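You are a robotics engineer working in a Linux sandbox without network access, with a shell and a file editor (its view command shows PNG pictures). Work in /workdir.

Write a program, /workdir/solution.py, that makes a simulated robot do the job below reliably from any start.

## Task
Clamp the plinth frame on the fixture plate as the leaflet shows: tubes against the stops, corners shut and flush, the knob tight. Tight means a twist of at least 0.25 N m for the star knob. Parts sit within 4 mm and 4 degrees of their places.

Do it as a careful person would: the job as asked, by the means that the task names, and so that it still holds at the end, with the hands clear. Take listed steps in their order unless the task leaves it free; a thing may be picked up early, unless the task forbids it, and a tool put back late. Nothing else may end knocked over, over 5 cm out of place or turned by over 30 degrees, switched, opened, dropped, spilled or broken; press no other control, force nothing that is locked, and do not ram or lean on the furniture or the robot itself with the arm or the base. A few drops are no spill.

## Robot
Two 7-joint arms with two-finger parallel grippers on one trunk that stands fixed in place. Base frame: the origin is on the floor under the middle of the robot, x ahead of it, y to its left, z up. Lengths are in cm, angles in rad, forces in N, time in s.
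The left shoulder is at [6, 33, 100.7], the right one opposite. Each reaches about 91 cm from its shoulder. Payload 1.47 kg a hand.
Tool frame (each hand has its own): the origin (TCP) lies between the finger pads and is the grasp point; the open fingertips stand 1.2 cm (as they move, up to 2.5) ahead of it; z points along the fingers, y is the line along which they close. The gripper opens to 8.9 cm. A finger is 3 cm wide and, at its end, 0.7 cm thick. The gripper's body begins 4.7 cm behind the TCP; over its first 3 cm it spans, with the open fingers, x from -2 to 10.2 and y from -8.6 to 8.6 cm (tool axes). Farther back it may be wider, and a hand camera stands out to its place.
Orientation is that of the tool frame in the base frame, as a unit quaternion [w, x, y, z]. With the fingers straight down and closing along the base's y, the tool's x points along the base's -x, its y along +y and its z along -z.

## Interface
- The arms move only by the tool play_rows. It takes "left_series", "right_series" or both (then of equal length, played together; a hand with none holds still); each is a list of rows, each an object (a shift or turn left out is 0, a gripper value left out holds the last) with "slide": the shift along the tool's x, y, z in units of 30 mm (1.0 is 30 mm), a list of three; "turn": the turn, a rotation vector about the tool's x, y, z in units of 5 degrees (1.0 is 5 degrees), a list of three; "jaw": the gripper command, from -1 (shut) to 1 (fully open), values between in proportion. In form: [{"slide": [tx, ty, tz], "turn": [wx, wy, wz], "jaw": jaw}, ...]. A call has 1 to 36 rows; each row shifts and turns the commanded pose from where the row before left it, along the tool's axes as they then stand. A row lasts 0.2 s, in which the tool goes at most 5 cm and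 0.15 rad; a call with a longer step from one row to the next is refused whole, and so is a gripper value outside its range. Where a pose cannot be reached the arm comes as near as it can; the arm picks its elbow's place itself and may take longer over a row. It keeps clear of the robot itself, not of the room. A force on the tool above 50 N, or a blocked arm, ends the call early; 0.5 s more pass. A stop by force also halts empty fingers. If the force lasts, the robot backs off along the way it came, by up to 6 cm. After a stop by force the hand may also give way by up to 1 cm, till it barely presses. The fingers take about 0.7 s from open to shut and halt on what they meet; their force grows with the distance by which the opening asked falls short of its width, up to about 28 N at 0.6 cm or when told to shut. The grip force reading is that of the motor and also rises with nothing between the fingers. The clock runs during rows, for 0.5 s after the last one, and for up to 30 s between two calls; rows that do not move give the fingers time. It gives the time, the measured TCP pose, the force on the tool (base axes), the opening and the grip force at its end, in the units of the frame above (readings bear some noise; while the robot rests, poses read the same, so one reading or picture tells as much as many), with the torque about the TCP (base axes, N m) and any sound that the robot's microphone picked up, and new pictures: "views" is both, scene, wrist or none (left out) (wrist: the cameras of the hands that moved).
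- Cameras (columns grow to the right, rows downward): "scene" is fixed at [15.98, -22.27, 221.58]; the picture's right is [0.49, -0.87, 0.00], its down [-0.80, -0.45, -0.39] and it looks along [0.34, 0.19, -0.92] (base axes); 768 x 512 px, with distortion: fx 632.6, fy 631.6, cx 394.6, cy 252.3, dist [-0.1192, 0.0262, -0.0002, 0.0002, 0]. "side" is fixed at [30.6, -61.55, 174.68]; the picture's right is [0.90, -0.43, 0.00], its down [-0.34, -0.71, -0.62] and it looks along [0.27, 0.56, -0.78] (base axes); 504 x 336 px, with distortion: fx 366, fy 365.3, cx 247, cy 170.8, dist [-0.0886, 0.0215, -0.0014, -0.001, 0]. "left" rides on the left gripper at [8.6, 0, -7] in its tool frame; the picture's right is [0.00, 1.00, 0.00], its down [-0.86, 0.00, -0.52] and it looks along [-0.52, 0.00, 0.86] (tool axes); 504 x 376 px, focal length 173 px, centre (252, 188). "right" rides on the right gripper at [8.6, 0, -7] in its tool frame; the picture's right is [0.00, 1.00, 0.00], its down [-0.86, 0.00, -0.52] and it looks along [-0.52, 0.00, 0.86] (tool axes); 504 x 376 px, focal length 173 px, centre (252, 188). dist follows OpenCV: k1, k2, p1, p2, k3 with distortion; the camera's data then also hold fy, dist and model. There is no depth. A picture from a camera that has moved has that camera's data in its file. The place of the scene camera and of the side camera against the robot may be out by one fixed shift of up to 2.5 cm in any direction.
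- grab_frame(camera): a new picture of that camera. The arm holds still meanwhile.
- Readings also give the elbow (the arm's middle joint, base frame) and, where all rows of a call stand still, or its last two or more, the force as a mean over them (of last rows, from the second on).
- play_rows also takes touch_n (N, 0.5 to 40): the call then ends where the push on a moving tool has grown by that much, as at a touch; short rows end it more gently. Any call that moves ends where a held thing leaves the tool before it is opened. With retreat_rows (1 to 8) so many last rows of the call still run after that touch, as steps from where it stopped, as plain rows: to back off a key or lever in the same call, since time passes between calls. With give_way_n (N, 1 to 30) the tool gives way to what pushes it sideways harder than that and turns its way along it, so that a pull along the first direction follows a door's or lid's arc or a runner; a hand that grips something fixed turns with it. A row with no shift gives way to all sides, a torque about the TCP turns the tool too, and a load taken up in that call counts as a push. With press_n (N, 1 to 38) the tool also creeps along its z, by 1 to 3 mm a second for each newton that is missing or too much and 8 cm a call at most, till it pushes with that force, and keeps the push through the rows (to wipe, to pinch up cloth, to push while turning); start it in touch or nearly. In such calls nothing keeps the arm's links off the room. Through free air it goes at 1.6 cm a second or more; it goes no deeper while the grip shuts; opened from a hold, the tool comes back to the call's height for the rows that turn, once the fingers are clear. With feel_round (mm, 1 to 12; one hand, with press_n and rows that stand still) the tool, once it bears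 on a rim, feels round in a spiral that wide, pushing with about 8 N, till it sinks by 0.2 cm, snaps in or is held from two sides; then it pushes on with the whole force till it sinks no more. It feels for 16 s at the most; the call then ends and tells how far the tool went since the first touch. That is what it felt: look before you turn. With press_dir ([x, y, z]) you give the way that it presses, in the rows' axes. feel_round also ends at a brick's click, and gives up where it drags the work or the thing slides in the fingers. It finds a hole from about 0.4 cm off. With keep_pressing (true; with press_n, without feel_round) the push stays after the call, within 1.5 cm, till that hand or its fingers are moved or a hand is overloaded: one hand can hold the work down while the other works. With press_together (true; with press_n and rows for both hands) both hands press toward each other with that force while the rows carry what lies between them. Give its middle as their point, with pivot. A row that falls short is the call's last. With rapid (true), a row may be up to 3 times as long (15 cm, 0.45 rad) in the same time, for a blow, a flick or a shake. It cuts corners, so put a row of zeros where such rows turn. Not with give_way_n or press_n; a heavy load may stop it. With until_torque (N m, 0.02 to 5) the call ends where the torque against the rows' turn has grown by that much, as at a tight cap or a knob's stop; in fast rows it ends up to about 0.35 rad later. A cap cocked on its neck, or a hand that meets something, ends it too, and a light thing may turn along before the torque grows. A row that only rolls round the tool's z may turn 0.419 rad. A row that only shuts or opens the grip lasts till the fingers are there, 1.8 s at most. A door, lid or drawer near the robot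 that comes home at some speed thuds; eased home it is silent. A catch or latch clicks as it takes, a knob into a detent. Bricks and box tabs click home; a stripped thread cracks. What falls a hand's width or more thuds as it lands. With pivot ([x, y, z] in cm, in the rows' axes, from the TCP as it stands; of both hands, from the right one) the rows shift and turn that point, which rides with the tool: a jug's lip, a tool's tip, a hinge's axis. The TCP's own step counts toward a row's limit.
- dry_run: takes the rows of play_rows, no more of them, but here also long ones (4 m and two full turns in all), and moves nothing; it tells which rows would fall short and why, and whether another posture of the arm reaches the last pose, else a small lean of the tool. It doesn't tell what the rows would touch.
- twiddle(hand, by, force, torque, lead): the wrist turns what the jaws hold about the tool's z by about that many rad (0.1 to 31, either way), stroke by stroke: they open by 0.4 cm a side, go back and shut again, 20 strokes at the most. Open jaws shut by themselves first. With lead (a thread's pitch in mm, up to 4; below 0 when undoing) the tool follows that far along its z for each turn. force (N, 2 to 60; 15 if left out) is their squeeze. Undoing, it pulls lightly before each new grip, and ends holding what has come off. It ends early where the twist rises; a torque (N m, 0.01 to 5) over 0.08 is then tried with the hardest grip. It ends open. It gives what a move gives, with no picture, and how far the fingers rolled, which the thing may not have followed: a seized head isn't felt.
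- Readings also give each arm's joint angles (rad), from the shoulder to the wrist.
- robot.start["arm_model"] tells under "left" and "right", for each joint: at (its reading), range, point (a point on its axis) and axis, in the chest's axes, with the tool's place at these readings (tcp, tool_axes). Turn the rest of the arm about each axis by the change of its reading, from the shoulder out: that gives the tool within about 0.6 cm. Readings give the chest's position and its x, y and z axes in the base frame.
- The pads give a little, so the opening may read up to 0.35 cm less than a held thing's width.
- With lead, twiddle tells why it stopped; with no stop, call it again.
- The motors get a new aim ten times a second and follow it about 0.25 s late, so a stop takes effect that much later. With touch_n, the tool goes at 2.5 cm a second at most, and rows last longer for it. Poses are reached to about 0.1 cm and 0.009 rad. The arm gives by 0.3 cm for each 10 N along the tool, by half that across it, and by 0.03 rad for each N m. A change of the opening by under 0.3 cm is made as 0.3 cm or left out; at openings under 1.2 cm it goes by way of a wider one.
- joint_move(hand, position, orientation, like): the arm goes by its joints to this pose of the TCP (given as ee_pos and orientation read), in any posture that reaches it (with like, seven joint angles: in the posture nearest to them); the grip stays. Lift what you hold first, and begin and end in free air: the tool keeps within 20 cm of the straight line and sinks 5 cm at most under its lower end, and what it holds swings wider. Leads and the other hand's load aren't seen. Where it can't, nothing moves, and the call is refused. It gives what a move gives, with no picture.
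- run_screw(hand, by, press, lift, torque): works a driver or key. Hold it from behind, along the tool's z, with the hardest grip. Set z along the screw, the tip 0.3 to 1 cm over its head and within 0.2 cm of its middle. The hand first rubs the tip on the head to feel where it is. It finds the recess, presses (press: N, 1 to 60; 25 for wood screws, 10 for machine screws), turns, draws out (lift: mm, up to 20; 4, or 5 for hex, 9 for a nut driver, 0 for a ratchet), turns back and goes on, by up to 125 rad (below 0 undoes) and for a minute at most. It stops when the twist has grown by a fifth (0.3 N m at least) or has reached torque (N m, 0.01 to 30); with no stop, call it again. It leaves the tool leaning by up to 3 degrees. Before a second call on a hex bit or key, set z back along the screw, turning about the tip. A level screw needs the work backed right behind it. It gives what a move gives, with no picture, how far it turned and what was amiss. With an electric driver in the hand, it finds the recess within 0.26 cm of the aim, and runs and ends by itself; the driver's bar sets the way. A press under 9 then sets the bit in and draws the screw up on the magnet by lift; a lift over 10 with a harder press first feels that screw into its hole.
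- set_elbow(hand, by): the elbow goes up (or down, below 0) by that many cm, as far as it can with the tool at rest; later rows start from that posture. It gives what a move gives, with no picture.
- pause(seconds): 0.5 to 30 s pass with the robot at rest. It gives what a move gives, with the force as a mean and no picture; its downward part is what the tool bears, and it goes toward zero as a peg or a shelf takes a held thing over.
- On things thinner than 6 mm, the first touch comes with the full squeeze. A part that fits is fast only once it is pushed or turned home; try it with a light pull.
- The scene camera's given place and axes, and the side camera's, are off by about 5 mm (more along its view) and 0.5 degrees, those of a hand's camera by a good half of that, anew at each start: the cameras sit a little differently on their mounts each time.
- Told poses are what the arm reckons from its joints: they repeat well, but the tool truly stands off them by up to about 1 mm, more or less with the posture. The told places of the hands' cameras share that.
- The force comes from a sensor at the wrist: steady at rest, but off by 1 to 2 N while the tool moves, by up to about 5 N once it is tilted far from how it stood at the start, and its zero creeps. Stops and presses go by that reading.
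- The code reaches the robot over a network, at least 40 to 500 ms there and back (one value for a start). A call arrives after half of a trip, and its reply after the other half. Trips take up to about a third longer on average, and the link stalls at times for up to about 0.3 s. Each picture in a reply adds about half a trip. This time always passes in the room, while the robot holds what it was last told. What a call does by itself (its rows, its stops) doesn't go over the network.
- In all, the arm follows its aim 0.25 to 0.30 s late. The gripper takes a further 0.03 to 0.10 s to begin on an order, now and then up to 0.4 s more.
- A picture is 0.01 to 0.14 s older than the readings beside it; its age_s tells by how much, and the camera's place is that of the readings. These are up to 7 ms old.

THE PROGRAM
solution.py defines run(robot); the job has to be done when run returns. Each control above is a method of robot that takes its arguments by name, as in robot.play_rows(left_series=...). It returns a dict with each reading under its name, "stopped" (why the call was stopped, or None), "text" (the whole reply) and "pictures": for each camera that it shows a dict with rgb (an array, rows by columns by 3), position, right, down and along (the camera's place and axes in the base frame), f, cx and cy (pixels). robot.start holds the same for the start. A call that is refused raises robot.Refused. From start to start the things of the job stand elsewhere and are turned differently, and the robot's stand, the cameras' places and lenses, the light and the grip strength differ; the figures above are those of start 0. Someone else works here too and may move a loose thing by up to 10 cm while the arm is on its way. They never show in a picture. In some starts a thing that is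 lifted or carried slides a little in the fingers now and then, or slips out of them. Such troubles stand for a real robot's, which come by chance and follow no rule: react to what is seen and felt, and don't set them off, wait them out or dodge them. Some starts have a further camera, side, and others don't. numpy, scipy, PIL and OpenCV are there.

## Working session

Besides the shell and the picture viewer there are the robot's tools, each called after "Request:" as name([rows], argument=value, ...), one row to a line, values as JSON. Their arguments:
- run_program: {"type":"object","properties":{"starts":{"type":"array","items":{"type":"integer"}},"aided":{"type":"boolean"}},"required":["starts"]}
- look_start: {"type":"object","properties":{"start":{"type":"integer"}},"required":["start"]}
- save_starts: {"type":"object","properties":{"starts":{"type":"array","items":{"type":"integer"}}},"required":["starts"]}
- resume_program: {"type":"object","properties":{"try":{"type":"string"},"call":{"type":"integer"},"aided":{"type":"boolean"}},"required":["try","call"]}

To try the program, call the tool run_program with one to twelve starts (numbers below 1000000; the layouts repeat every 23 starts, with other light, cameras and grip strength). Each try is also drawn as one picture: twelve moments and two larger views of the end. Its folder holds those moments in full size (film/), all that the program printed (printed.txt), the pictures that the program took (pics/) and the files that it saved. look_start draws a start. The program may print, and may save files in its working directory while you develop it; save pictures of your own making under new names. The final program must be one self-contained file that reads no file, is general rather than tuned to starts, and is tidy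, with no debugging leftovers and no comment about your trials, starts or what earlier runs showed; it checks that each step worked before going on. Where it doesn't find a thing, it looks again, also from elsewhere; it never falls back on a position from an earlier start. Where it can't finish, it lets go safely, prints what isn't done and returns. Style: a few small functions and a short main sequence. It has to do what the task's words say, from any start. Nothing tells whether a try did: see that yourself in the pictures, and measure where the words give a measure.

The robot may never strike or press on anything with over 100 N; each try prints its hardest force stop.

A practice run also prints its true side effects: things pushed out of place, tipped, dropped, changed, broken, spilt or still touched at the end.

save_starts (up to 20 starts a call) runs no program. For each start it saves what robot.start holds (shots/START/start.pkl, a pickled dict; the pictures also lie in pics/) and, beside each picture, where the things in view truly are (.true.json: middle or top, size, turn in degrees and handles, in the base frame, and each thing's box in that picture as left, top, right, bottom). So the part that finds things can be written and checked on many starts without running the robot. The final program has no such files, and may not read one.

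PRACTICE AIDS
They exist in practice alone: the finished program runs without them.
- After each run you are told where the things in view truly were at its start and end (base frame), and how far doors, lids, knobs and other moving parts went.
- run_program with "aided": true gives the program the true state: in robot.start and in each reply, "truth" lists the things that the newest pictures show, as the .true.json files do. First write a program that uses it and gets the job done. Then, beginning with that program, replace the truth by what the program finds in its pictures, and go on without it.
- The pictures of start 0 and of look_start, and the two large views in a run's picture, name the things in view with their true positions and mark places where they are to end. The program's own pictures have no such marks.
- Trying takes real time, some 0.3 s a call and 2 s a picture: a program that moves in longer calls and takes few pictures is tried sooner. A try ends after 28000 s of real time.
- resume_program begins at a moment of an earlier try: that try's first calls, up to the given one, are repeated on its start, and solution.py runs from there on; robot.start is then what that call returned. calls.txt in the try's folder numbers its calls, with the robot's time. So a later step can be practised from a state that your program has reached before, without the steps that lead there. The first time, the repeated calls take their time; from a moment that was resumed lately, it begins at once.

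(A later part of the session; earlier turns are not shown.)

```bash
cd /workdir; cat src/b_view.py src/c_search.py src/d_find.py
```

```text
# ---------------------------------------------------------------- pictures

class View:
    """A picture from a hand's camera. `mount` corrects the camera's told place and axes."""

    def __init__(self, picture, tool, opening, mount):
        self.rgb = picture['rgb'].astype(np.float32)
        self.shades = cv2.GaussianBlur(np.sqrt(self.rgb), (0, 0), 0.6)
        self.focal = picture['f']
        self.centre = np.array([picture['cx'], picture['cy']]) - 0.5
        self.told_place = np.array(picture['position'], float)
        self.told_axes = np.array([picture['right'], picture['down'], picture['along']]).T
        self.tool, self.opening = tool, opening
        self.set_mount(mount)
        self.clear = self.clear_of_hand()
        self.plate = np.zeros_like(self.clear)

    def set_mount(self, mount):
        self.place = self.told_place + self.told_axes @ mount[:3]
        self.axes = self.told_axes @ Rotation.from_rotvec(mount[3:]).as_matrix()

    def pixel(self, points):
        local = (points - self.place) @ self.axes
        return local[..., :2] / np.maximum(local[..., 2:], 0.05) * self.focal + self.centre

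    def on_level(self, pixels, z):
        flat = (pixels - self.centre) / self.focal
        rays = np.concatenate([flat, np.ones_like(flat[..., :1])], -1) @ self.axes.T
        return self.place + rays * (z - self.place[2]) / np.minimum(rays[..., 2:], -1e-3)

    def outline(self, points):
        hull = cv2.convexHull(self.pixel(points).astype(np.float32))
        return hull[:, 0].astype(float)

    def mask(self, pieces, grow=0):
        """The pixels that these convex pieces cover."""
        out = np.zeros(self.rgb.shape[:2], np.uint8)
        for piece in pieces:
            hull = np.clip(self.outline(piece), -4000, 4000)
            cv2.fillConvexPoly(out, np.round(hull * 16).astype(np.int32), 1, shift=4)
        if grow:
            out = cv2.dilate(out, np.ones((2 * grow + 1, 2 * grow + 1), np.uint8))
        return out > 0

    def clear_of_hand(self):
        palm = corners((-2, 3.2), (-5.2, 5.2), (-4.7, -8.0))
        pieces = [apply(self.tool, piece) for piece in finger_shape(self.opening) + [palm]]
        return np.pad(~self.mask(pieces, grow=6)[4:-4, 4:-4], 4)

    def read(self, layer, pixels):
        grid = pixels.reshape(-1, *pixels.shape[-2:]).astype(np.float32)
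        values = cv2.remap(np.asarray(layer, np.float32), grid, None, cv2.INTER_LINEAR)
        return values.reshape(pixels.shape[:-1] + layer.shape[2:])

    def sample(self, layer, points):
        """The layer's values where these points show, and 0 outside the picture."""
        return self.read(layer, self.pixel(points))

    def shows(self, points):
        """1 for the points that neither the hand, a leaflet nor the plate hides, else 0."""
        low = points[..., 2].max() < PLATE_TOP - 0.1
        return self.sample(self.clear & ~self.plate if low else self.clear, points)

    def log_colour(self):
        log = np.log(cv2.GaussianBlur(self.rgb, (0, 0), 0.7) + 3)
        return np.stack([log[..., 0] - log[..., 1], log[..., 1] - log[..., 2], log[..., 1]], -1)

    def sort_colours(self, wood):
        """Rates each pixel for each material, against the colour of the bench's wood."""
        red, yellow, light = np.moveaxis(self.log_colour() - wood, -1, 0)
        grey = ramp(yellow, -0.08, -0.2) * ramp(red, 0.1, 0.03)
        glare = ramp(light, 0.35, 0.55)
        brass = ramp(yellow - 1.6 * red, 0.02, 0.14) * ramp(yellow + light, -1.0, -0.6)
        self.layers = {
            'wood': ramp(abs(red), 0.1, 0.06) * ramp(abs(yellow), 0.16, 0.1),
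            'grey': grey,
            'steel': grey * ramp(light, -0.85, -0.55),
            'dark': grey * ramp(light, -0.1, -0.5),
            'brass': np.maximum(brass, glare),
            'orange': ramp(red - 0.2 * yellow, 0.2, 0.34),
            'brown': (ramp(red, 0.08, 0.13) * ramp(red, 0.33, 0.27)
                      * ramp(yellow - 1.6 * red, 0.1, 0.02)),
        }


def ramp(values, low, high):
    return np.clip((values - low) / (high - low), 0, 1)


def wood_colour(views):
    """The commonest warm colour in these views."""
    pixels = np.vstack([view.log_colour()[view.clear][::7] for view in views])
    pixels = pixels[pixels[:, 2] > np.median(pixels[:, 2])]
    colour = np.median(pixels[pixels[:, 1] > np.percentile(pixels[:, 1], 50)], axis=0)
    for _ in range(3):
        colour = np.median(pixels[np.all(abs(pixels - colour)[:, :2] < 0.08, axis=1)], axis=0)
    return colour


# ---------------------------------------------------------------- searching the bench

CELL = 0.25
MAP_CORNER = np.array([24.0, -50.0])
MAP = np.stack(np.meshgrid(np.arange(24, 102, CELL), np.arange(-50, 84, CELL), indexing='ij'), -1)


def cell_of(points):
    cells = np.round((points[..., :2] - MAP_CORNER) / CELL).astype(int)
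    return tuple(np.clip(cells[..., k], 0, MAP.shape[k] - 1) for k in range(2))


def map_at(z):
    return np.dstack([MAP, np.full(MAP.shape[:2], z)])


def evidence(views, colour, z):
    """For each cell at this level: 1 where the views show the colour, -1 where not, 0 unseen."""
    total, weight, points = 0.0, 0.02, map_at(z)
    for view in views:
        value = view.sample(view.layers[colour], points)
        say = view.shows(points) * (2 - value) * (20 / np.linalg.norm(points - view.place, axis=-1)) ** 2
        total, weight = total + say * (2 * value - 1), weight + say
    return (total / weight).astype(np.float32)


def patch(xs, ys):
    """Points that fill a rectangle."""
    return corners(np.arange(xs[0], xs[1] + 1e-6, 0.15), np.arange(ys[0], ys[1] + 1e-6, 0.15), [0])


def match(maps, pattern, yaws):
    """Slides weighted patches over their maps; gives the best score and its yaw for each cell."""
    scores = np.zeros((len(yaws), *MAP.shape[:2]), np.float32)
    for key, patches in pattern.items():
        points = np.vstack([points for points, _ in patches])
        weights = np.concatenate([np.full(len(p), weight / len(p)) for p, weight in patches])
        for score, yaw in zip(scores, yaws):
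            cells = np.round(apply(pose(yaw=yaw), points)[:, :2] / CELL).astype(int)
            reach = abs(cells).max(axis=0)
            kernel = np.zeros(2 * reach + 1, np.float32)
            np.add.at(kernel, tuple((cells + reach).T), weights)
            score += cv2.filter2D(maps[key], -1, kernel, borderType=cv2.BORDER_CONSTANT)
    return scores.max(axis=0), np.asarray(yaws)[scores.argmax(axis=0)]


def find_plate(views):
    """The plate's rough pose: a dark rectangle with a yellow stripe along one long side."""
    sides = np.vstack([patch((-10, 10), (15.3, 16.5)), patch((-10, 10), (-16.5, -15.3))])
    pattern = {'dark': [(patch((-8.6, 9.7), (-14.7, 14.7)), 0.4), (sides, -0.3)],
               'brass': [(patch((-9.7, -9.1), (-14.7, 14.7)), 0.3)]}
    maps = {colour: evidence(views, colour, PLATE_TOP) for colour in pattern}
    score, yaw = match(maps, pattern, np.arange(-60, 61, 2))
    best = np.unravel_index(np.argmax(score), score.shape)
    return pose((*MAP[best], PLATE_TOP), yaw[best]) if score[best] > 0.5 else None


def hole_pixels(view, plate):
    """Where the plate's holes show in this view: their places on the plate and their pixels."""
    step, span = 0.05, np.arange(-40, 41)
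    window = np.stack(np.meshgrid(span, span, [0], indexing='ij'), -1)[:, :, 0] * step
    ring = np.exp(-((np.linalg.norm(window, axis=-1) - HOLE_RADIUS) / 0.1) ** 2)[20:-20, 20:-20]
    places, pixels = [], []
    for hole in HOLES:
        points = apply(plate, hole + window)
        if view.sample(view.clear, points[20:-20, 20:-20]).min() < 0.99:
            continue
        shades = ndimage.gaussian_filter(view.sample(view.rgb, points), (2, 2, 0))
        slope = np.linalg.norm(np.gradient(shades, axis=(0, 1)), axis=(0, -1))
        answer = cv2.matchTemplate(np.sqrt(slope), ring.astype(np.float32), cv2.TM_CCOEFF_NORMED)
        if answer.max() > 0.5:
            peak = np.array(ndimage.center_of_mass(np.maximum(answer - 0.9 * answer.max(), 0)))
            places.append(hole)
            pixels.append(view.pixel(apply(plate, hole + (*(peak - 20) * step, 0))))
    return np.reshape(places, (-1, 3)), np.reshape(pixels, (-1, 2))


def calibrate(views, plate):
    """Fits the plate's pose and the camera's mount to the plate's holes."""
    def misfit(x, holes):
        gaps = []
        for view, (places, pixels) in zip(views, holes):
            view.set_mount(x[4:])
            gaps.append((view.on_level(pixels, x[2]) - apply(pose(x[:3], x[3]), places)).ravel())
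        return np.r_[np.concatenate(gaps), x[2] - PLATE_TOP, x[4:7] / 10, x[7:] * 5]

    x = np.r_[plate[:3, 3], yaw_of(plate), np.zeros(6)]
    for _ in range(3):
        holes = [hole_pixels(view, pose(x[:3], x[3])) for view in views]
        fit = least_squares(misfit, x, args=(holes,), loss='soft_l1', f_scale=0.04)
        x = fit.x
        misfit(x, holes)
    return pose(x[:3], x[3]), x[4:], np.percentile(abs(fit.fun), 80)


# ---------------------------------------------------------------- finding the parts

def along(outline, count):
    """The same number of points on each side of an outline, and the way that side runs."""
    sides = np.roll(outline, -1, axis=0) - outline
    shares = (np.arange(count) + 0.5) / count
    points = outline[:, None] + sides[:, None] * shares[:, None]
    return points.reshape(-1, 3), np.repeat(sides, count, axis=0)


def edges_of(view, part):
    """Points on the part's edges, in its own frame, and their normals in the picture."""
    outlines = [part.kind.top] if part.upright else []
    if part.kind is STOP:
        for piece in STOP.pieces[:1 if part.upright else 2]:
            pixels = view.pixel(apply(part.pose, piece)).astype(np.float32)
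            outlines.append(piece[cv2.convexHull(pixels, returnPoints=False)[:, 0]])
    points, runs = map(np.vstack, zip(*[along(line, max(2, 64 // len(line))) for line in outlines]))
    runs = view.pixel(apply(part.pose, points + runs / 50)) - view.pixel(apply(part.pose, points))
    normals = runs[:, ::-1] * (1, -1) / (np.linalg.norm(runs, axis=1, keepdims=True) + 1e-9)
    return points, normals


def contrasts(view, part, poses, gap):
    """The contrast across each edge point at each of these poses, and which points show."""
    points, normals = edges_of(view, part)
    shown = view.shows(apply(part.pose, points))
    pixels = view.pixel(apply(poses, points))
    steps = view.read(view.shades, pixels + gap * normals) - view.read(view.shades, pixels - gap * normals)
    return np.linalg.norm(steps, axis=-1), shown


def nudges(span, turn):
    """A grid of small level moves."""
    moves = corners(*[np.linspace(-1, 1, 7)] * 2, np.linspace(-1, 1, 7) if turn else [0])
    return np.array([pose((x * span, y * span, 0), yaw * turn) for x, y, yaw in moves])


def refine(views, part, span=0.6):
    """Shifts and turns the part till its edges lie on those of the pictures, and scores it."""
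    lever = np.linalg.norm(np.vstack(part.kind.pieces)[:, :2], axis=1).max()
    while span > 0.03:
        turn = 0 if part.kind is STOP and part.upright else np.degrees(span / lever)
        turn *= 2 if part.kind is KNOB else 1
        middle = pose(apply(part.pose, UP * part.kind.height / 2))
        poses = middle @ nudges(span, turn) @ inv(middle) @ part.pose
        total = np.zeros(len(poses))
        for view in views:
            scale = view.focal / np.linalg.norm(view.place - middle[:3, 3])
            contrast, shown = contrasts(view, part, poses, max(1.0, span * scale / 3))
            total += np.sqrt(contrast) @ shown * scale
        part = Part(part.kind, poses[np.argmax(total)] if total.any() else part.pose)
        span /= 2
    return Part(part.kind, part.pose, likeness(views, part))


def likeness(views, part):
    """From 0 to 1: how well the pictures bear out the part's colour and edges."""
    if part.kind is STOP:
        inside = np.vstack([disc(0.7, z, 8) for z in ((2.6, 3.5, 4.6) if part.upright else (1, 3, 4.3))])
    else:
        middle, rim = part.kind.top.mean(axis=0), along(part.kind.top, 48 // len(part.kind.top))[0]
        inside = np.vstack([middle + (rim - middle) * share for share in (0.4, 0.75)])
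    inside = apply(part.pose, inside)
    colour, edge = np.zeros(2), np.zeros(2)
    for view in views:
        weight = (20 / np.linalg.norm(view.place - part.pose[:3, 3])) ** 2
        shown = view.shows(inside)
        colour += weight * np.array([view.sample(view.layers[part.kind.colour], inside) @ shown, shown.sum()]) / len(shown)
        contrast, shown = contrasts(view, part, part.pose[None], 1.5)
        edge += weight * np.array([ramp(contrast[0], 0.25, 0.75) @ shown, shown.sum()]) / len(shown)
    part.dbg = (colour[0] / (colour[1] + 0.02), edge[0] / (edge[1] + 0.02), edge[1])
    DBG[:] = part.dbg
    return colour[0] / (colour[1] + 0.02) * edge[0] / (edge[1] + 0.02)
DBG=[0,0,0]

def ring(inner, outer):
    points = patch((-outer, outer), (-outer, outer))
    radius = np.linalg.norm(points, axis=1)
    return points[(radius >= inner) & (radius <= outer)]


def pattern_of(kind, lying):
    """Levels over the floor, each with weighted patches where the colour is or is not."""
    if lying:
        return {1.25: [(patch((-0.3, 2.3), (-1, 1)), 0.3), (patch((-2.2, -0.6), (-0.5, 0.5)), 0.2),
                       (ring(3.1, 3.8), -0.1), (patch((-2.4, -0.8), (1.1, 1.6)), -0.1),
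                       (patch((-2.4, -0.8), (-1.6, -1.1)), -0.1)],
                4.5: [(patch((-2, 2), (-0.5, 0.5)), -0.2)]}
    if kind is STOP:
        return {z: [(ring(0, 1.05), 0.3), (ring(1.6, 2.2), -0.2)] for z in (2.9, 4.8)}
    if kind is KNOB:
        return {2.4: [(ring(0, 1.6), 0.5), (ring(2.4, 3.0), -0.5)]}
    if kind is LEAFLET:
        return {0.5: [(patch((0.3, 3), (-20.7, 20.7)), 0.3), (patch((-2.5, -0.5), (-21, 21)), -0.3)]
                + [(patch((0.3, 4), (18.5, 20.7)) * (1, side, 1), 0.1) for side in (1, -1)]
                + [(patch((0, 10), (21.4, 23)) * (1, side, 1), -0.1) for side in (1, -1)]}
    x, y, z = kind.top.max(axis=0)
    flanks = [patch((-x, x), (y + 0.3, y + 0.9)), patch((x + 0.3, x + 1.2), (-y, y))]
    tips = patch((x - 1.5, x - 0.2), (0.2 - y, y - 0.2))
    return {z: [(patch((0.2 - x, x - 0.2), (0.2 - y, y - 0.2)), 0.4), (tips, 0.1), (-tips, 0.1)]
            + [(flank * side, -0.1) for flank in flanks for side in (1, -1)]}


def candidates(views, kind, floor, where, lying=False):
    """Rough poses at which the pictures suggest a thing of this kind."""
    pattern = pattern_of(kind, lying)
    maps = {z: evidence(views, kind.colour, floor + z) for z in pattern}
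    yaws = (np.arange(0, 360, 10) if lying else [0] if kind in (STOP, KNOB)
            else np.arange(-20, 21, 2) if kind is LEAFLET else np.arange(0, 180, 3))
    score, yaw = match(maps, pattern, yaws)
    peaks = np.argwhere((score == ndimage.maximum_filter(score, 11)) & (score > 0.3) & where)
    for cell in sorted(map(tuple, peaks), key=lambda cell: -score[cell])[:kind.count + 3]:
        frame = pose((*MAP[cell], floor), yaw[cell])
        yield Part(kind, frame @ LYING if lying else frame, score[cell])
```

```bash
cd /workdir; cat src/e_bench.py src/f_hand.py
```

```text
# ---------------------------------------------------------------- the bench as a height map

def stamp(heights, pieces):
    """Raises the map to the upper faces of these convex pieces."""
    for piece in pieces:
        low, high = cell_of(piece.min(axis=0)), cell_of(piece.max(axis=0))
        window = np.s_[low[0]:high[0] + 1, low[1]:high[1] + 1]
        rim, faces = ConvexHull(piece[:, :2]).equations, ConvexHull(piece).equations
        roof = faces[faces[:, 2] > 0.05]
        inside = (MAP[window] @ rim[:, :2].T + rim[:, 2]).max(axis=-1) < CELL / 4
        top = (-(MAP[window] @ roof[:, :2].T + roof[:, 3]) / roof[:, 2]).min(axis=-1)
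        heights[window] = np.maximum(heights[window], np.where(inside, top, 0))
    return heights


def widen(heights, by):
    size = 2 * round(by / CELL) + 1
    return cv2.dilate(heights, cv2.getStructuringElement(cv2.MORPH_ELLIPSE, (size, size)))


def footprint(part):
    return stamp(np.zeros(MAP.shape[:2], np.float32), part.pieces) > 0


def bench_top(views):
    """The cells of the bench's top."""
    wood = ndimage.binary_opening(evidence(views, 'wood', BENCH) > 0.7, np.ones((13, 13)))
    hull = cv2.convexHull(np.argwhere(wood)[:, ::-1].astype(np.int32))
    return cv2.fillConvexPoly(np.zeros(wood.shape, np.uint8), hull, 1) > 0


def clutter(views, top, known):
    """The heights of whatever else stands on the bench: space that no view sees through."""
    pixels = np.dstack(np.indices(views[0].clear.shape)[::-1]).astype(float)
    inner, layers = ndimage.binary_erosion(top, iterations=3), []
    for view in views:
        wood = view.clear & (view.layers['wood'] > 0.5)
        told = view.mask([piece for part in known for piece in part.pieces], grow=3)
        other = view.clear & ~wood & ~told & inner[cell_of(view.on_level(pixels, BENCH))]
        layers.append(np.dstack([wood, other]))
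    heights = np.full(MAP.shape[:2], BENCH, np.float32)
    rising = np.ones(MAP.shape[:2], bool)
    for z in np.arange(BENCH + 0.5, BENCH + CLUTTER_HEIGHT, 1.0):
        votes = sum(view.sample(layer, map_at(z)) for view, layer in zip(views, layers))
        solid = ndimage.binary_opening((votes[..., 0] < 0.5) & (votes[..., 1] > 1.5), np.ones((3, 3)))
        rising = solid & ndimage.binary_dilation(rising, iterations=3)
        heights[rising] = z + 0.5
    return heights


CLUTTER_HEIGHT = 7.0


class Bench:
    """What is known to stand on the bench."""

    def __init__(self, plate):
        self.plate = Part(PLATE, plate)
        self.fixtures, self.fitted, self.loose = [], [], []
        self.clutter = self.top = None

    def heights(self, without=None):
        things = [self.plate] + self.fixtures + self.fitted + self.loose
        return stamp(self.clutter.copy(), [p for t in things if t is not without for p in t.pieces])

    def screen(self, view):
        """Tells a view what the plate and the leaflets hide in it."""
        view.plate = view.mask(self.plate.pieces[:1], grow=1)
        boards = [thing.pieces[0] for thing in self.fixtures if thing.kind is LEAFLET]
        view.clear &= ~view.mask(boards, grow=2)
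        return view

    def settle(self, part):
        """Lifts a stop that stands in the rack to the floor of its hole."""
        racked = any(thing.kind is RACK and footprint(thing)[cell_of(part.pose[:3, 3])]
                     for thing in self.fixtures)
        if racked and part.kind is STOP and part.upright:
            part.pose[2, 3] = BENCH + RACK_FLOOR
        return part

    def find(self, views, kind, taken):
        """The things of this kind in the views, but for those already fitted."""
        where, found = widen(self.top.astype(np.uint8), 1.0) > 0, []
        for lying in (False, True) if kind is STOP else (False,):
            for rough in candidates(views, kind, BENCH, where & ~taken, lying):
                part = refine(views, self.settle(rough), 0.8)
                part.score = (part.score + rough.score) / 2
                found.append(part)
        chosen = []
        for part in sorted(found, key=lambda part: -part.score):
            cells = footprint(part)
            wanted = len(chosen) + sum(done.kind is kind for done in self.fitted) < kind.count
            sure = part.score > (0.45 if kind in (LEAFLET, RACK) else 0.66)
            if wanted and sure and taken[cells].mean() < 0.25:
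                chosen.append(part)
                taken |= cells & (kind is not RACK)
        return chosen

    def take_stock(self, views):
        self.fixtures, self.loose = [], []
        self.top = bench_top([self.screen(view) for view in views])
        taken = np.zeros(MAP.shape[:2], bool)
        self.fixtures = self.find(views, LEAFLET, taken)
        self.fixtures += self.find([self.screen(view) for view in views], RACK, taken)
        for kind in (LONG, SHORT, BAR, KNOB, STOP):
            self.loose += self.find(views, kind, taken)
        known = [self.plate] + self.fixtures + self.fitted + self.loose
        self.clutter = clutter(views, self.top, known)


# ---------------------------------------------------------------- moving a hand

def angles_of(frame):
    """Heading, tilt and roll of a tool pose."""
    upright = Rotation.from_matrix(frame[:3, :3] * (1, -1, -1))
    return upright.as_euler('ZYX', degrees=True) * (1, -1, 1)


def between(start, goal, stride, swing=6.5):
    """Poses in even steps from start (left out) to goal."""
    first = np.r_[start[:3, 3], angles_of(start)]
    change = np.r_[goal[:3, 3], angles_of(goal)] - first
    count = np.ceil(max(np.linalg.norm(change[:3]) / stride, abs(change[3:]).sum() / swing, 1))
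    steps = first + change * np.arange(1, count + 1)[:, None] / count
    return [tool_pose(step[:3], *step[3:]) for step in steps]


def rows_along(poses):
    steps = [inv(here) @ there for here, there in zip(poses, poses[1:])]
    return [{'slide': (step[:3, 3] / 3).tolist(),
             'turn': (Rotation.from_matrix(step[:3, :3]).as_rotvec(degrees=True) / 5).tolist()}
            for step in steps]


class Hand:
    """One arm: its readings, the pose it was last told, and its camera's corrections."""

    def __init__(self, robot, name):
        self.robot, self.name = robot, name
        self.side = 1 if name == 'left' else -1
        self.mount, self.wood, self.plate = np.zeros(6), None, None
        self.note(robot.start)

    def note(self, reply):
        self.reply = reply
        self.pose = pose(reply[f'{self.name}_ee_pos'])
        turn = np.roll(reply[f'{self.name}_orientation'], -1)
        self.pose[:3, :3] = Rotation.from_quat(turn).as_matrix()
        self.aim = self.pose
        self.opening = reply[f'{self.name}_grip_width']
        self.force = np.array(reply[f'{self.name}_force'])
        return reply['stopped']

    def play(self, rows, **options):
        """Plays the rows; gives the reason if they were stopped."""
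        for first in range(0, len(rows), 36):
            series = {f'{self.name}_series': rows[first:first + 36]}
            stopped = self.note(self.robot.play_rows(**series, **options))
            if stopped:
                return stopped
        return None

    def move(self, *goals, stride=3.5, **options):
        poses = [self.aim]
        for goal in goals:
            poses += between(poses[-1], goal, stride)
        stopped = self.play(rows_along(poses), **options)
        miss = self.pose[:3, 3] - poses[-1][:3, 3]
        if not stopped and np.linalg.norm(miss) < 0.25:
            self.aim = shifted(poses[-1], 0.3 * miss)
        return stopped

    def grip(self, opening):
        aim = self.aim
        self.play([{'jaw': float(np.clip(2 * opening / FULL_OPENING - 1, -1, 1))}])
        self.aim = aim

    def unfold(self, goal):
        """Goes by the joints to a posture with every joint well inside its range."""
        turn = np.roll(Rotation.from_matrix(goal[:3, :3]).as_quat(), 1)
        self.note(self.robot.joint_move(hand=self.name, position=goal[:3, 3].tolist(),
                                        orientation=turn.tolist(), like=[0, 0.5, 0, 1.8, 0, 1, 0]))

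    def look(self):
        picture = self.robot.grab_frame(camera=self.name)['pictures'][self.name]
        view = View(picture, self.pose, self.opening, self.mount)
        if self.wood is not None:
            view.sort_colours(self.wood)
        return view


def camera_at(place, heading=0.0, tilt=CAMERA_TILT):
    """The tool pose that puts the camera there; at the default tilt it looks straight down."""
    frame = tool_pose((0, 0, 0), heading, tilt)
    return shifted(frame, place - apply(frame, CAMERA))
```

```bash
cd /workdir; cat src/g_plan.py; cat dev.py t_plan.py
```

```text
# ---------------------------------------------------------------- choosing grasps

SHOULDER = np.array([6.0, 33.0, 100.7])
TRAVEL_HEIGHT = 89.0
FINGER_GAP = 0.6
NO_WAY = 1e6


@dataclass(eq=False)
class Grasp:
    pose: np.ndarray  # of the tool, in the part's frame
    width: float
    cost: float


def grasps(width, lowest, offsets, tilts, turn=0.0):
    """Grasps across `width`, with the pads' lowest corner that far over the part's foot."""
    out = []
    for (offset, cost), tilt in itertools.product(offsets.items(), tilts):
        tip = (offset, 0, lowest + 1.6 * abs(np.sin(np.radians(tilt))))
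        tool = pose(yaw=turn) @ tool_pose(tip, 0, tilt) @ pose(-UP * fingertip(width))
        out.append(Grasp(tool, width, cost))
    return out


TILTS = (-20, -10, 0, 10, 20, 30, 40, 50, 57)
GRASPS = {
    LONG: grasps(2, 0.3, {1.2: 0, 0: 0.3, -1.5: 0.8, 2.5: 0.8, -3: 2, 4: 2.5}, TILTS[:6]),
    SHORT: grasps(2, 0.3, {-1.4: 0, -2.2: 0.5, 0: 0, 1.4: 0.3, 2.4: 1}, TILTS)
    + grasps(8.3, 0.3, {0: 2, 0.6: 2}, TILTS[2:], turn=90),
    BAR: grasps(2.5, 0.2, {0: 0, 1.2: 0.3, -1.2: 0.4, 2.4: 1.2, -2.4: 1.5}, TILTS[:7]),
    KNOB: grasps(3.7, 0.8, {0: 0, 0.5: 0.6, -0.5: 0.6}, TILTS[:6]),
    STOP: grasps(2.5, 2.35, {0: 0, 0.45: 0.2, -0.45: 0.2}, (-55, -45, -35, -25) + TILTS[1:])
    + [Grasp(inv(LYING) @ grasp.pose, grasp.width, grasp.cost) for grasp in
       grasps(2.5, 0.25, {1: 0}, TILTS) + grasps(5, 0.25, {0: 1}, TILTS, turn=90)],
}


def shell(near, far, step):
    """Points on the solid between two rectangles, each given as (x0, x1, y0, y1, z)."""
    sizes = [max(end[k + 1] - end[k] for end in (near, far)) for k in (0, 2)] + [far[4] - near[4]]
    u, v, w = np.meshgrid(*[np.linspace(0, 1, int(abs(size) / step) + 2) for size in sizes])
    skin = (u % 1 == 0) | (v % 1 == 0) | (w % 1 == 0)
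    x0, x1, y0, y1, z = (np.array(near) + np.outer(w[skin], np.subtract(far, near))).T
    return np.stack([x0 + u[skin] * (x1 - x0), y0 + v[skin] * (y1 - y0), z], -1)


BODY = np.vstack([shell((-2.5, 3.5, -5.5, 5.5, -4.3), (-4.4, 4.4, -5.6, 5.6, -15), 1.3),
                  shell((-6.5, -3, -2.5, 2.5, -7.5), (-6.5, -3, -2.5, 2.5, -12.5), 1.0),
                  shell((7, 11.2, -1.9, 1.9, -5.8), (7, 11.2, -1.9, 1.9, -10), 1.0),
                  shell((4, 11, -2, 2, -10), (4, 7, -2, 2, -16), 1.5),
                  shell((-5.5, 5.5, -5.5, 5.5, -15), (-6.5, 6.5, -6.5, 6.5, -31), 2.5)])


def finger_points(width):
    """Points on the fingers and their links, all the way from just open to shut on `width`."""
    opening = min(width + 2 * FINGER_GAP, FULL_OPENING)
    inner, outer, tip = width / 2 + 0.3, opening / 2, fingertip(width)
    elbow_y, elbow_z = finger_elbow(opening)
    finger = np.vstack([
        shell((-1.6, 1.6, inner, outer + 0.75, tip), (-1.6, 1.6, inner, outer + 1.3, tip - 4.2), 0.5),
        shell((-1.7, 1.7, inner, outer + 2.2, tip - 4.0), (-1.7, 1.7, 1, elbow_y + 0.5, elbow_z + 0.4), 0.9)])
    return np.vstack([finger, finger * (1, -1, 1)])


def strain(side, tools):
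    """What these tool poses cost an arm, in reach and in wrist posture."""
    shoulder, ahead = SHOULDER * (1, side, 1), tools[:, :3, 2]
    stretch = 0.0
    for lift in (0.0, np.maximum(TRAVEL_HEIGHT - tools[:, 2:3, 3], 0)):
        way = shoulder - (tools[:, :3, 3] + lift * UP - 24.7 * ahead)
        axial = np.sum(way * ahead, axis=1)
        radial = np.linalg.norm(way - axial[:, None] * ahead, axis=1)
        stretch = np.maximum(stretch, np.hypot(axial, radial - 7.6))
    way = tools[:, :2, 3] - shoulder[:2]
    heading = np.degrees(np.arctan2(tools[:, 0, 1], -tools[:, 1, 1]))
    tilt = np.degrees(np.arctan2(tools[:, 2, 0], -tools[:, 2, 2]))
    twist = abs(heading - np.degrees(np.arctan2(way[:, 1], way[:, 0])))
    cost = (tilt / 30) ** 2 * np.where(tilt < 0, 1.5, 1) + (twist / 110) ** 2 + ramp(stretch, 60, 64.3)
    fit = (abs(tools[:, 2, 1]) < 0.03) & (ahead[:, 2] < -0.4) & (twist < 140) & (stretch < 64.3)
    return np.where(fit, cost, NO_WAY)


class Room:
    """The space that a hand has when it takes or sets down one part."""

    def __init__(self, bench, part):
        heights = bench.heights(without=part)
        self.finger_maps = [(widen(heights, 0.25), NO_WAY), (widen(heights, 0.5), 1.5), (widen(heights, 1.0), 0.7)]
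        self.body_map = widen(heights, 1.0)

    def cost(self, tool, width):
        body, fingers = apply(tool, BODY), apply(tool, finger_points(width))
        if (body[:, 2] < self.body_map[cell_of(body)]).any():
            return NO_WAY
        cells = cell_of(fingers)
        return sum(cost for heights, cost in self.finger_maps if (fingers[:, 2] < heights[cells]).any())

    def holds(self, hand, kind, frame):
        """For each grasp of a part that lies so: its cost, and the part's pose as that grasp sees it."""
        turns = np.array([frame @ pose(yaw=yaw) for yaw in np.arange(0, 360, kind.period)])
        out = []
        for grasp in GRASPS[kind]:
            tools = turns @ grasp.pose
            costs, best = strain(hand.side, tools), (NO_WAY, None)
            for k in np.argsort(costs):
                if costs[k] < best[0]:
                    best = min(best, (costs[k] + self.cost(tools[k], grasp.width), turns[k]), key=first)
            out.append(best)
        return out


def first(items):
    return items[0]


@dataclass
class Carry:
    """One move of a part by one hand; `start` and `end` are the part's poses."""
    cost: float
    hand: Hand = None
    grasp: Grasp = None
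    start: np.ndarray = None
    end: np.ndarray = None


def best_carry(kind, takes, sets, allowed=lambda grasp: True):
    options = [Carry(take[0] + put[0] + grasp.cost, hand, grasp, take[1], put[1])
               for hand in takes for grasp, take, put in zip(GRASPS[kind], takes[hand], sets[hand])
               if allowed(grasp)]
    return min(options, key=lambda carry: carry.cost)


def resting_places(bench, part):
    """Free places in front of the plate, where either hand can take the part anew."""
    crowded = (widen(bench.heights(without=part), 2.0) > BENCH + 0.1) | (widen(1.0 - bench.top, 4.0) > 0)
    lying = part.kind is STOP and not part.upright
    turns = range(-90, 91, 45) if lying else [0] if part.kind.period < 180 else (0, -45, 45, 90)
    for turn in turns:
        spots = [pose(apply(bench.plate.pose, (x, y, BENCH - PLATE_TOP)), 180 * lying + turn)
                 for x in (-16, -19, -22) for y in (0, -8, 8, -16, 16, -24, 24)]
        spots = [spot @ LYING if lying else spot for spot in spots]
        free = (spot for spot in spots if not (crowded & footprint(Part(part.kind, spot))).any())
        yield from itertools.islice(free, 2)


def plan(bench, hands, part, goal):
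    """The first carry of the cheapest way to the goal, that way's cost, and whether it ends there."""
    room, kind = Room(bench, part), part.kind

    def holds(frame):
        return {hand: room.holds(hand, kind, frame) for hand in hands}

    def final(grasp):
        return kind is not KNOB or np.allclose(grasp.pose[:2, 2:], 0)

    takes, sets = holds(part.pose), holds(goal)
    direct = best_carry(kind, takes, sets, final)
    ways = [(direct.cost, direct, True)]
    if direct.cost > REGRASP_COST + 2 and best_carry(kind, takes, takes).cost < NO_WAY:
        for spot in resting_places(bench, part):
            rests = holds(spot)
            there = best_carry(kind, takes, rests)
            ways.append((there.cost + best_carry(kind, rests, sets, final).cost + REGRASP_COST, there, False))
    return min(ways, key=first)


REGRASP_COST = 2.0
import glob,pickle,json,numpy as np,cv2,time
np.set_printoptions(suppress=True,precision=2,linewidth=200)
def src(*names):
    return ''.join(open(f).read() for f in sorted(glob.glob('/workdir/src/*.py')) if not names or f.split('/')[-1][0] in names)
def loadsrc(g,*names):
    open('/tmp/cat_src.py','w').write(src(*names)); exec(compile(src(*names),'/tmp/cat_src.py','exec'),g)
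def survey(s,g):
    d=glob.glob(f'/workdir/runs/00[78]_start{s}')[0]; V={}; T={}
    for a in 'LR':
        for i in range(6):
            pic,truth,p,R=pickle.load(open(f'{d}/{a}{i}.pkl','rb'))
            tool=np.eye(4); tool[:3,:3]=R; tool[:3,3]=p
            V[f'{a}{i}']=g['View'](pic,tool,8.87,np.zeros(6))
            for t in truth: T[(t['name'],tuple(t['centre']))]=t
    return V,list(T.values())
def ready(s,g):
    V,T=survey(s,g); cal=pickle.load(open('/workdir/v/cal.pkl','rb'))[s]
    for n,v in V.items(): v.set_mount(cal[n[0]][1]); v.sort_colours(cal[n[0]][2])
    return V,T,cal['L'][0]
def truth_part(t,g):
    K={k.name:k for k in (g['LONG'],g['SHORT'],g['BAR'],g['STOP'],g['KNOB'])}; K['square stop rack']=g['RACK']; K['leaflet']=g['LEAFLET']
    k=K.get(t['name']); pose=g['pose']
    if k is None: return None
    c=np.array(t['centre'],float); y=t['yaw']
    if k is g['LEAFLET']: return g['Part'](k,pose((c[0],c[1],74),y+90)@pose((-9.65,0,0)))
    if k is g['BAR']: y+=90
    return g['Part'](k,pose(c,y,t['tilt'] if t['tilt']>60 else 0)@pose((0,0,-k.height/2)))
from dev import *
import sys
loadsrc(globals(),'a','b','c','d','e','f','g')
K={k.name:k for k in (LONG,SHORT,BAR,STOP,KNOB,RACK,LEAFLET)}
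class H:
    def __init__(s,n): s.name=n; s.side=1 if n=='left' else -1
hands=[H('left'),H('right')]
GOALS=[(STOP,pose((7.5,7.5,-2))),(STOP,pose((7.5,-7.5,-2))),(STOP,pose((2.5,12.5,-2))),(STOP,pose((2.5,-12.5,-2))),(LONG,pose((5.25,0,0),90)),(SHORT,pose((.1,10.25,0))),(SHORT,pose((.1,-10.25,0))),(LONG,pose((-5.05,0,0),90)),(BAR,pose((0,0,2))),(KNOB,pose((0,0,4.05)))]
def load(s):
    fx,lo,cl,top,plate=pickle.load(open(f'v/bench{s}.pkl','rb'))
    b=Bench(plate); b.fixtures=[Part(K[n],p) for n,p in fx]; b.loose=[Part(K[n],p) for n,p in lo]; b.clutter=cl; b.top=top
    return b
def desc(c):
    a,e=c.start@c.grasp.pose,c.end@c.grasp.pose
    return '%s w%.1f pick %s h%.0f t%.0f -> %s h%.0f t%.0f'%(c.hand.name[0],c.grasp.width,np.round(a[:2,3]),*angles_of(a)[:2],np.round(e[:2,3]),*angles_of(e)[:2])
if __name__=='__main__':
  for s in map(int,sys.argv[1:]):
    b=load(s); t0=time.time()
    for k,g in GOALS:
        g=b.plate.pose@g
        for it in range(3):
            opts=[(plan(b,hands,p,g),p) for p in b.loose if p.kind is k]
            if not opts: print(s,k.name,'missing'); break
            (cost,c,fin),p=min(opts,key=lambda o:o[0][0])
            if cost>=NO_WAY: print(s,k.name,'NO WAY',p.pose[:3,3]); b.loose.remove(p); b.fitted.append(Part(k,g)); break
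            if cost>4.5 or not fin or it: print(s,k.name,'' if p.upright else 'lying','%.1f'%cost,desc(c),'' if fin else 'STAGE')
            p.pose=c.end
            if fin: b.loose.remove(p); b.fitted.append(p); break
    print(s,'time %.1f'%(time.time()-t0),flush=True)
```

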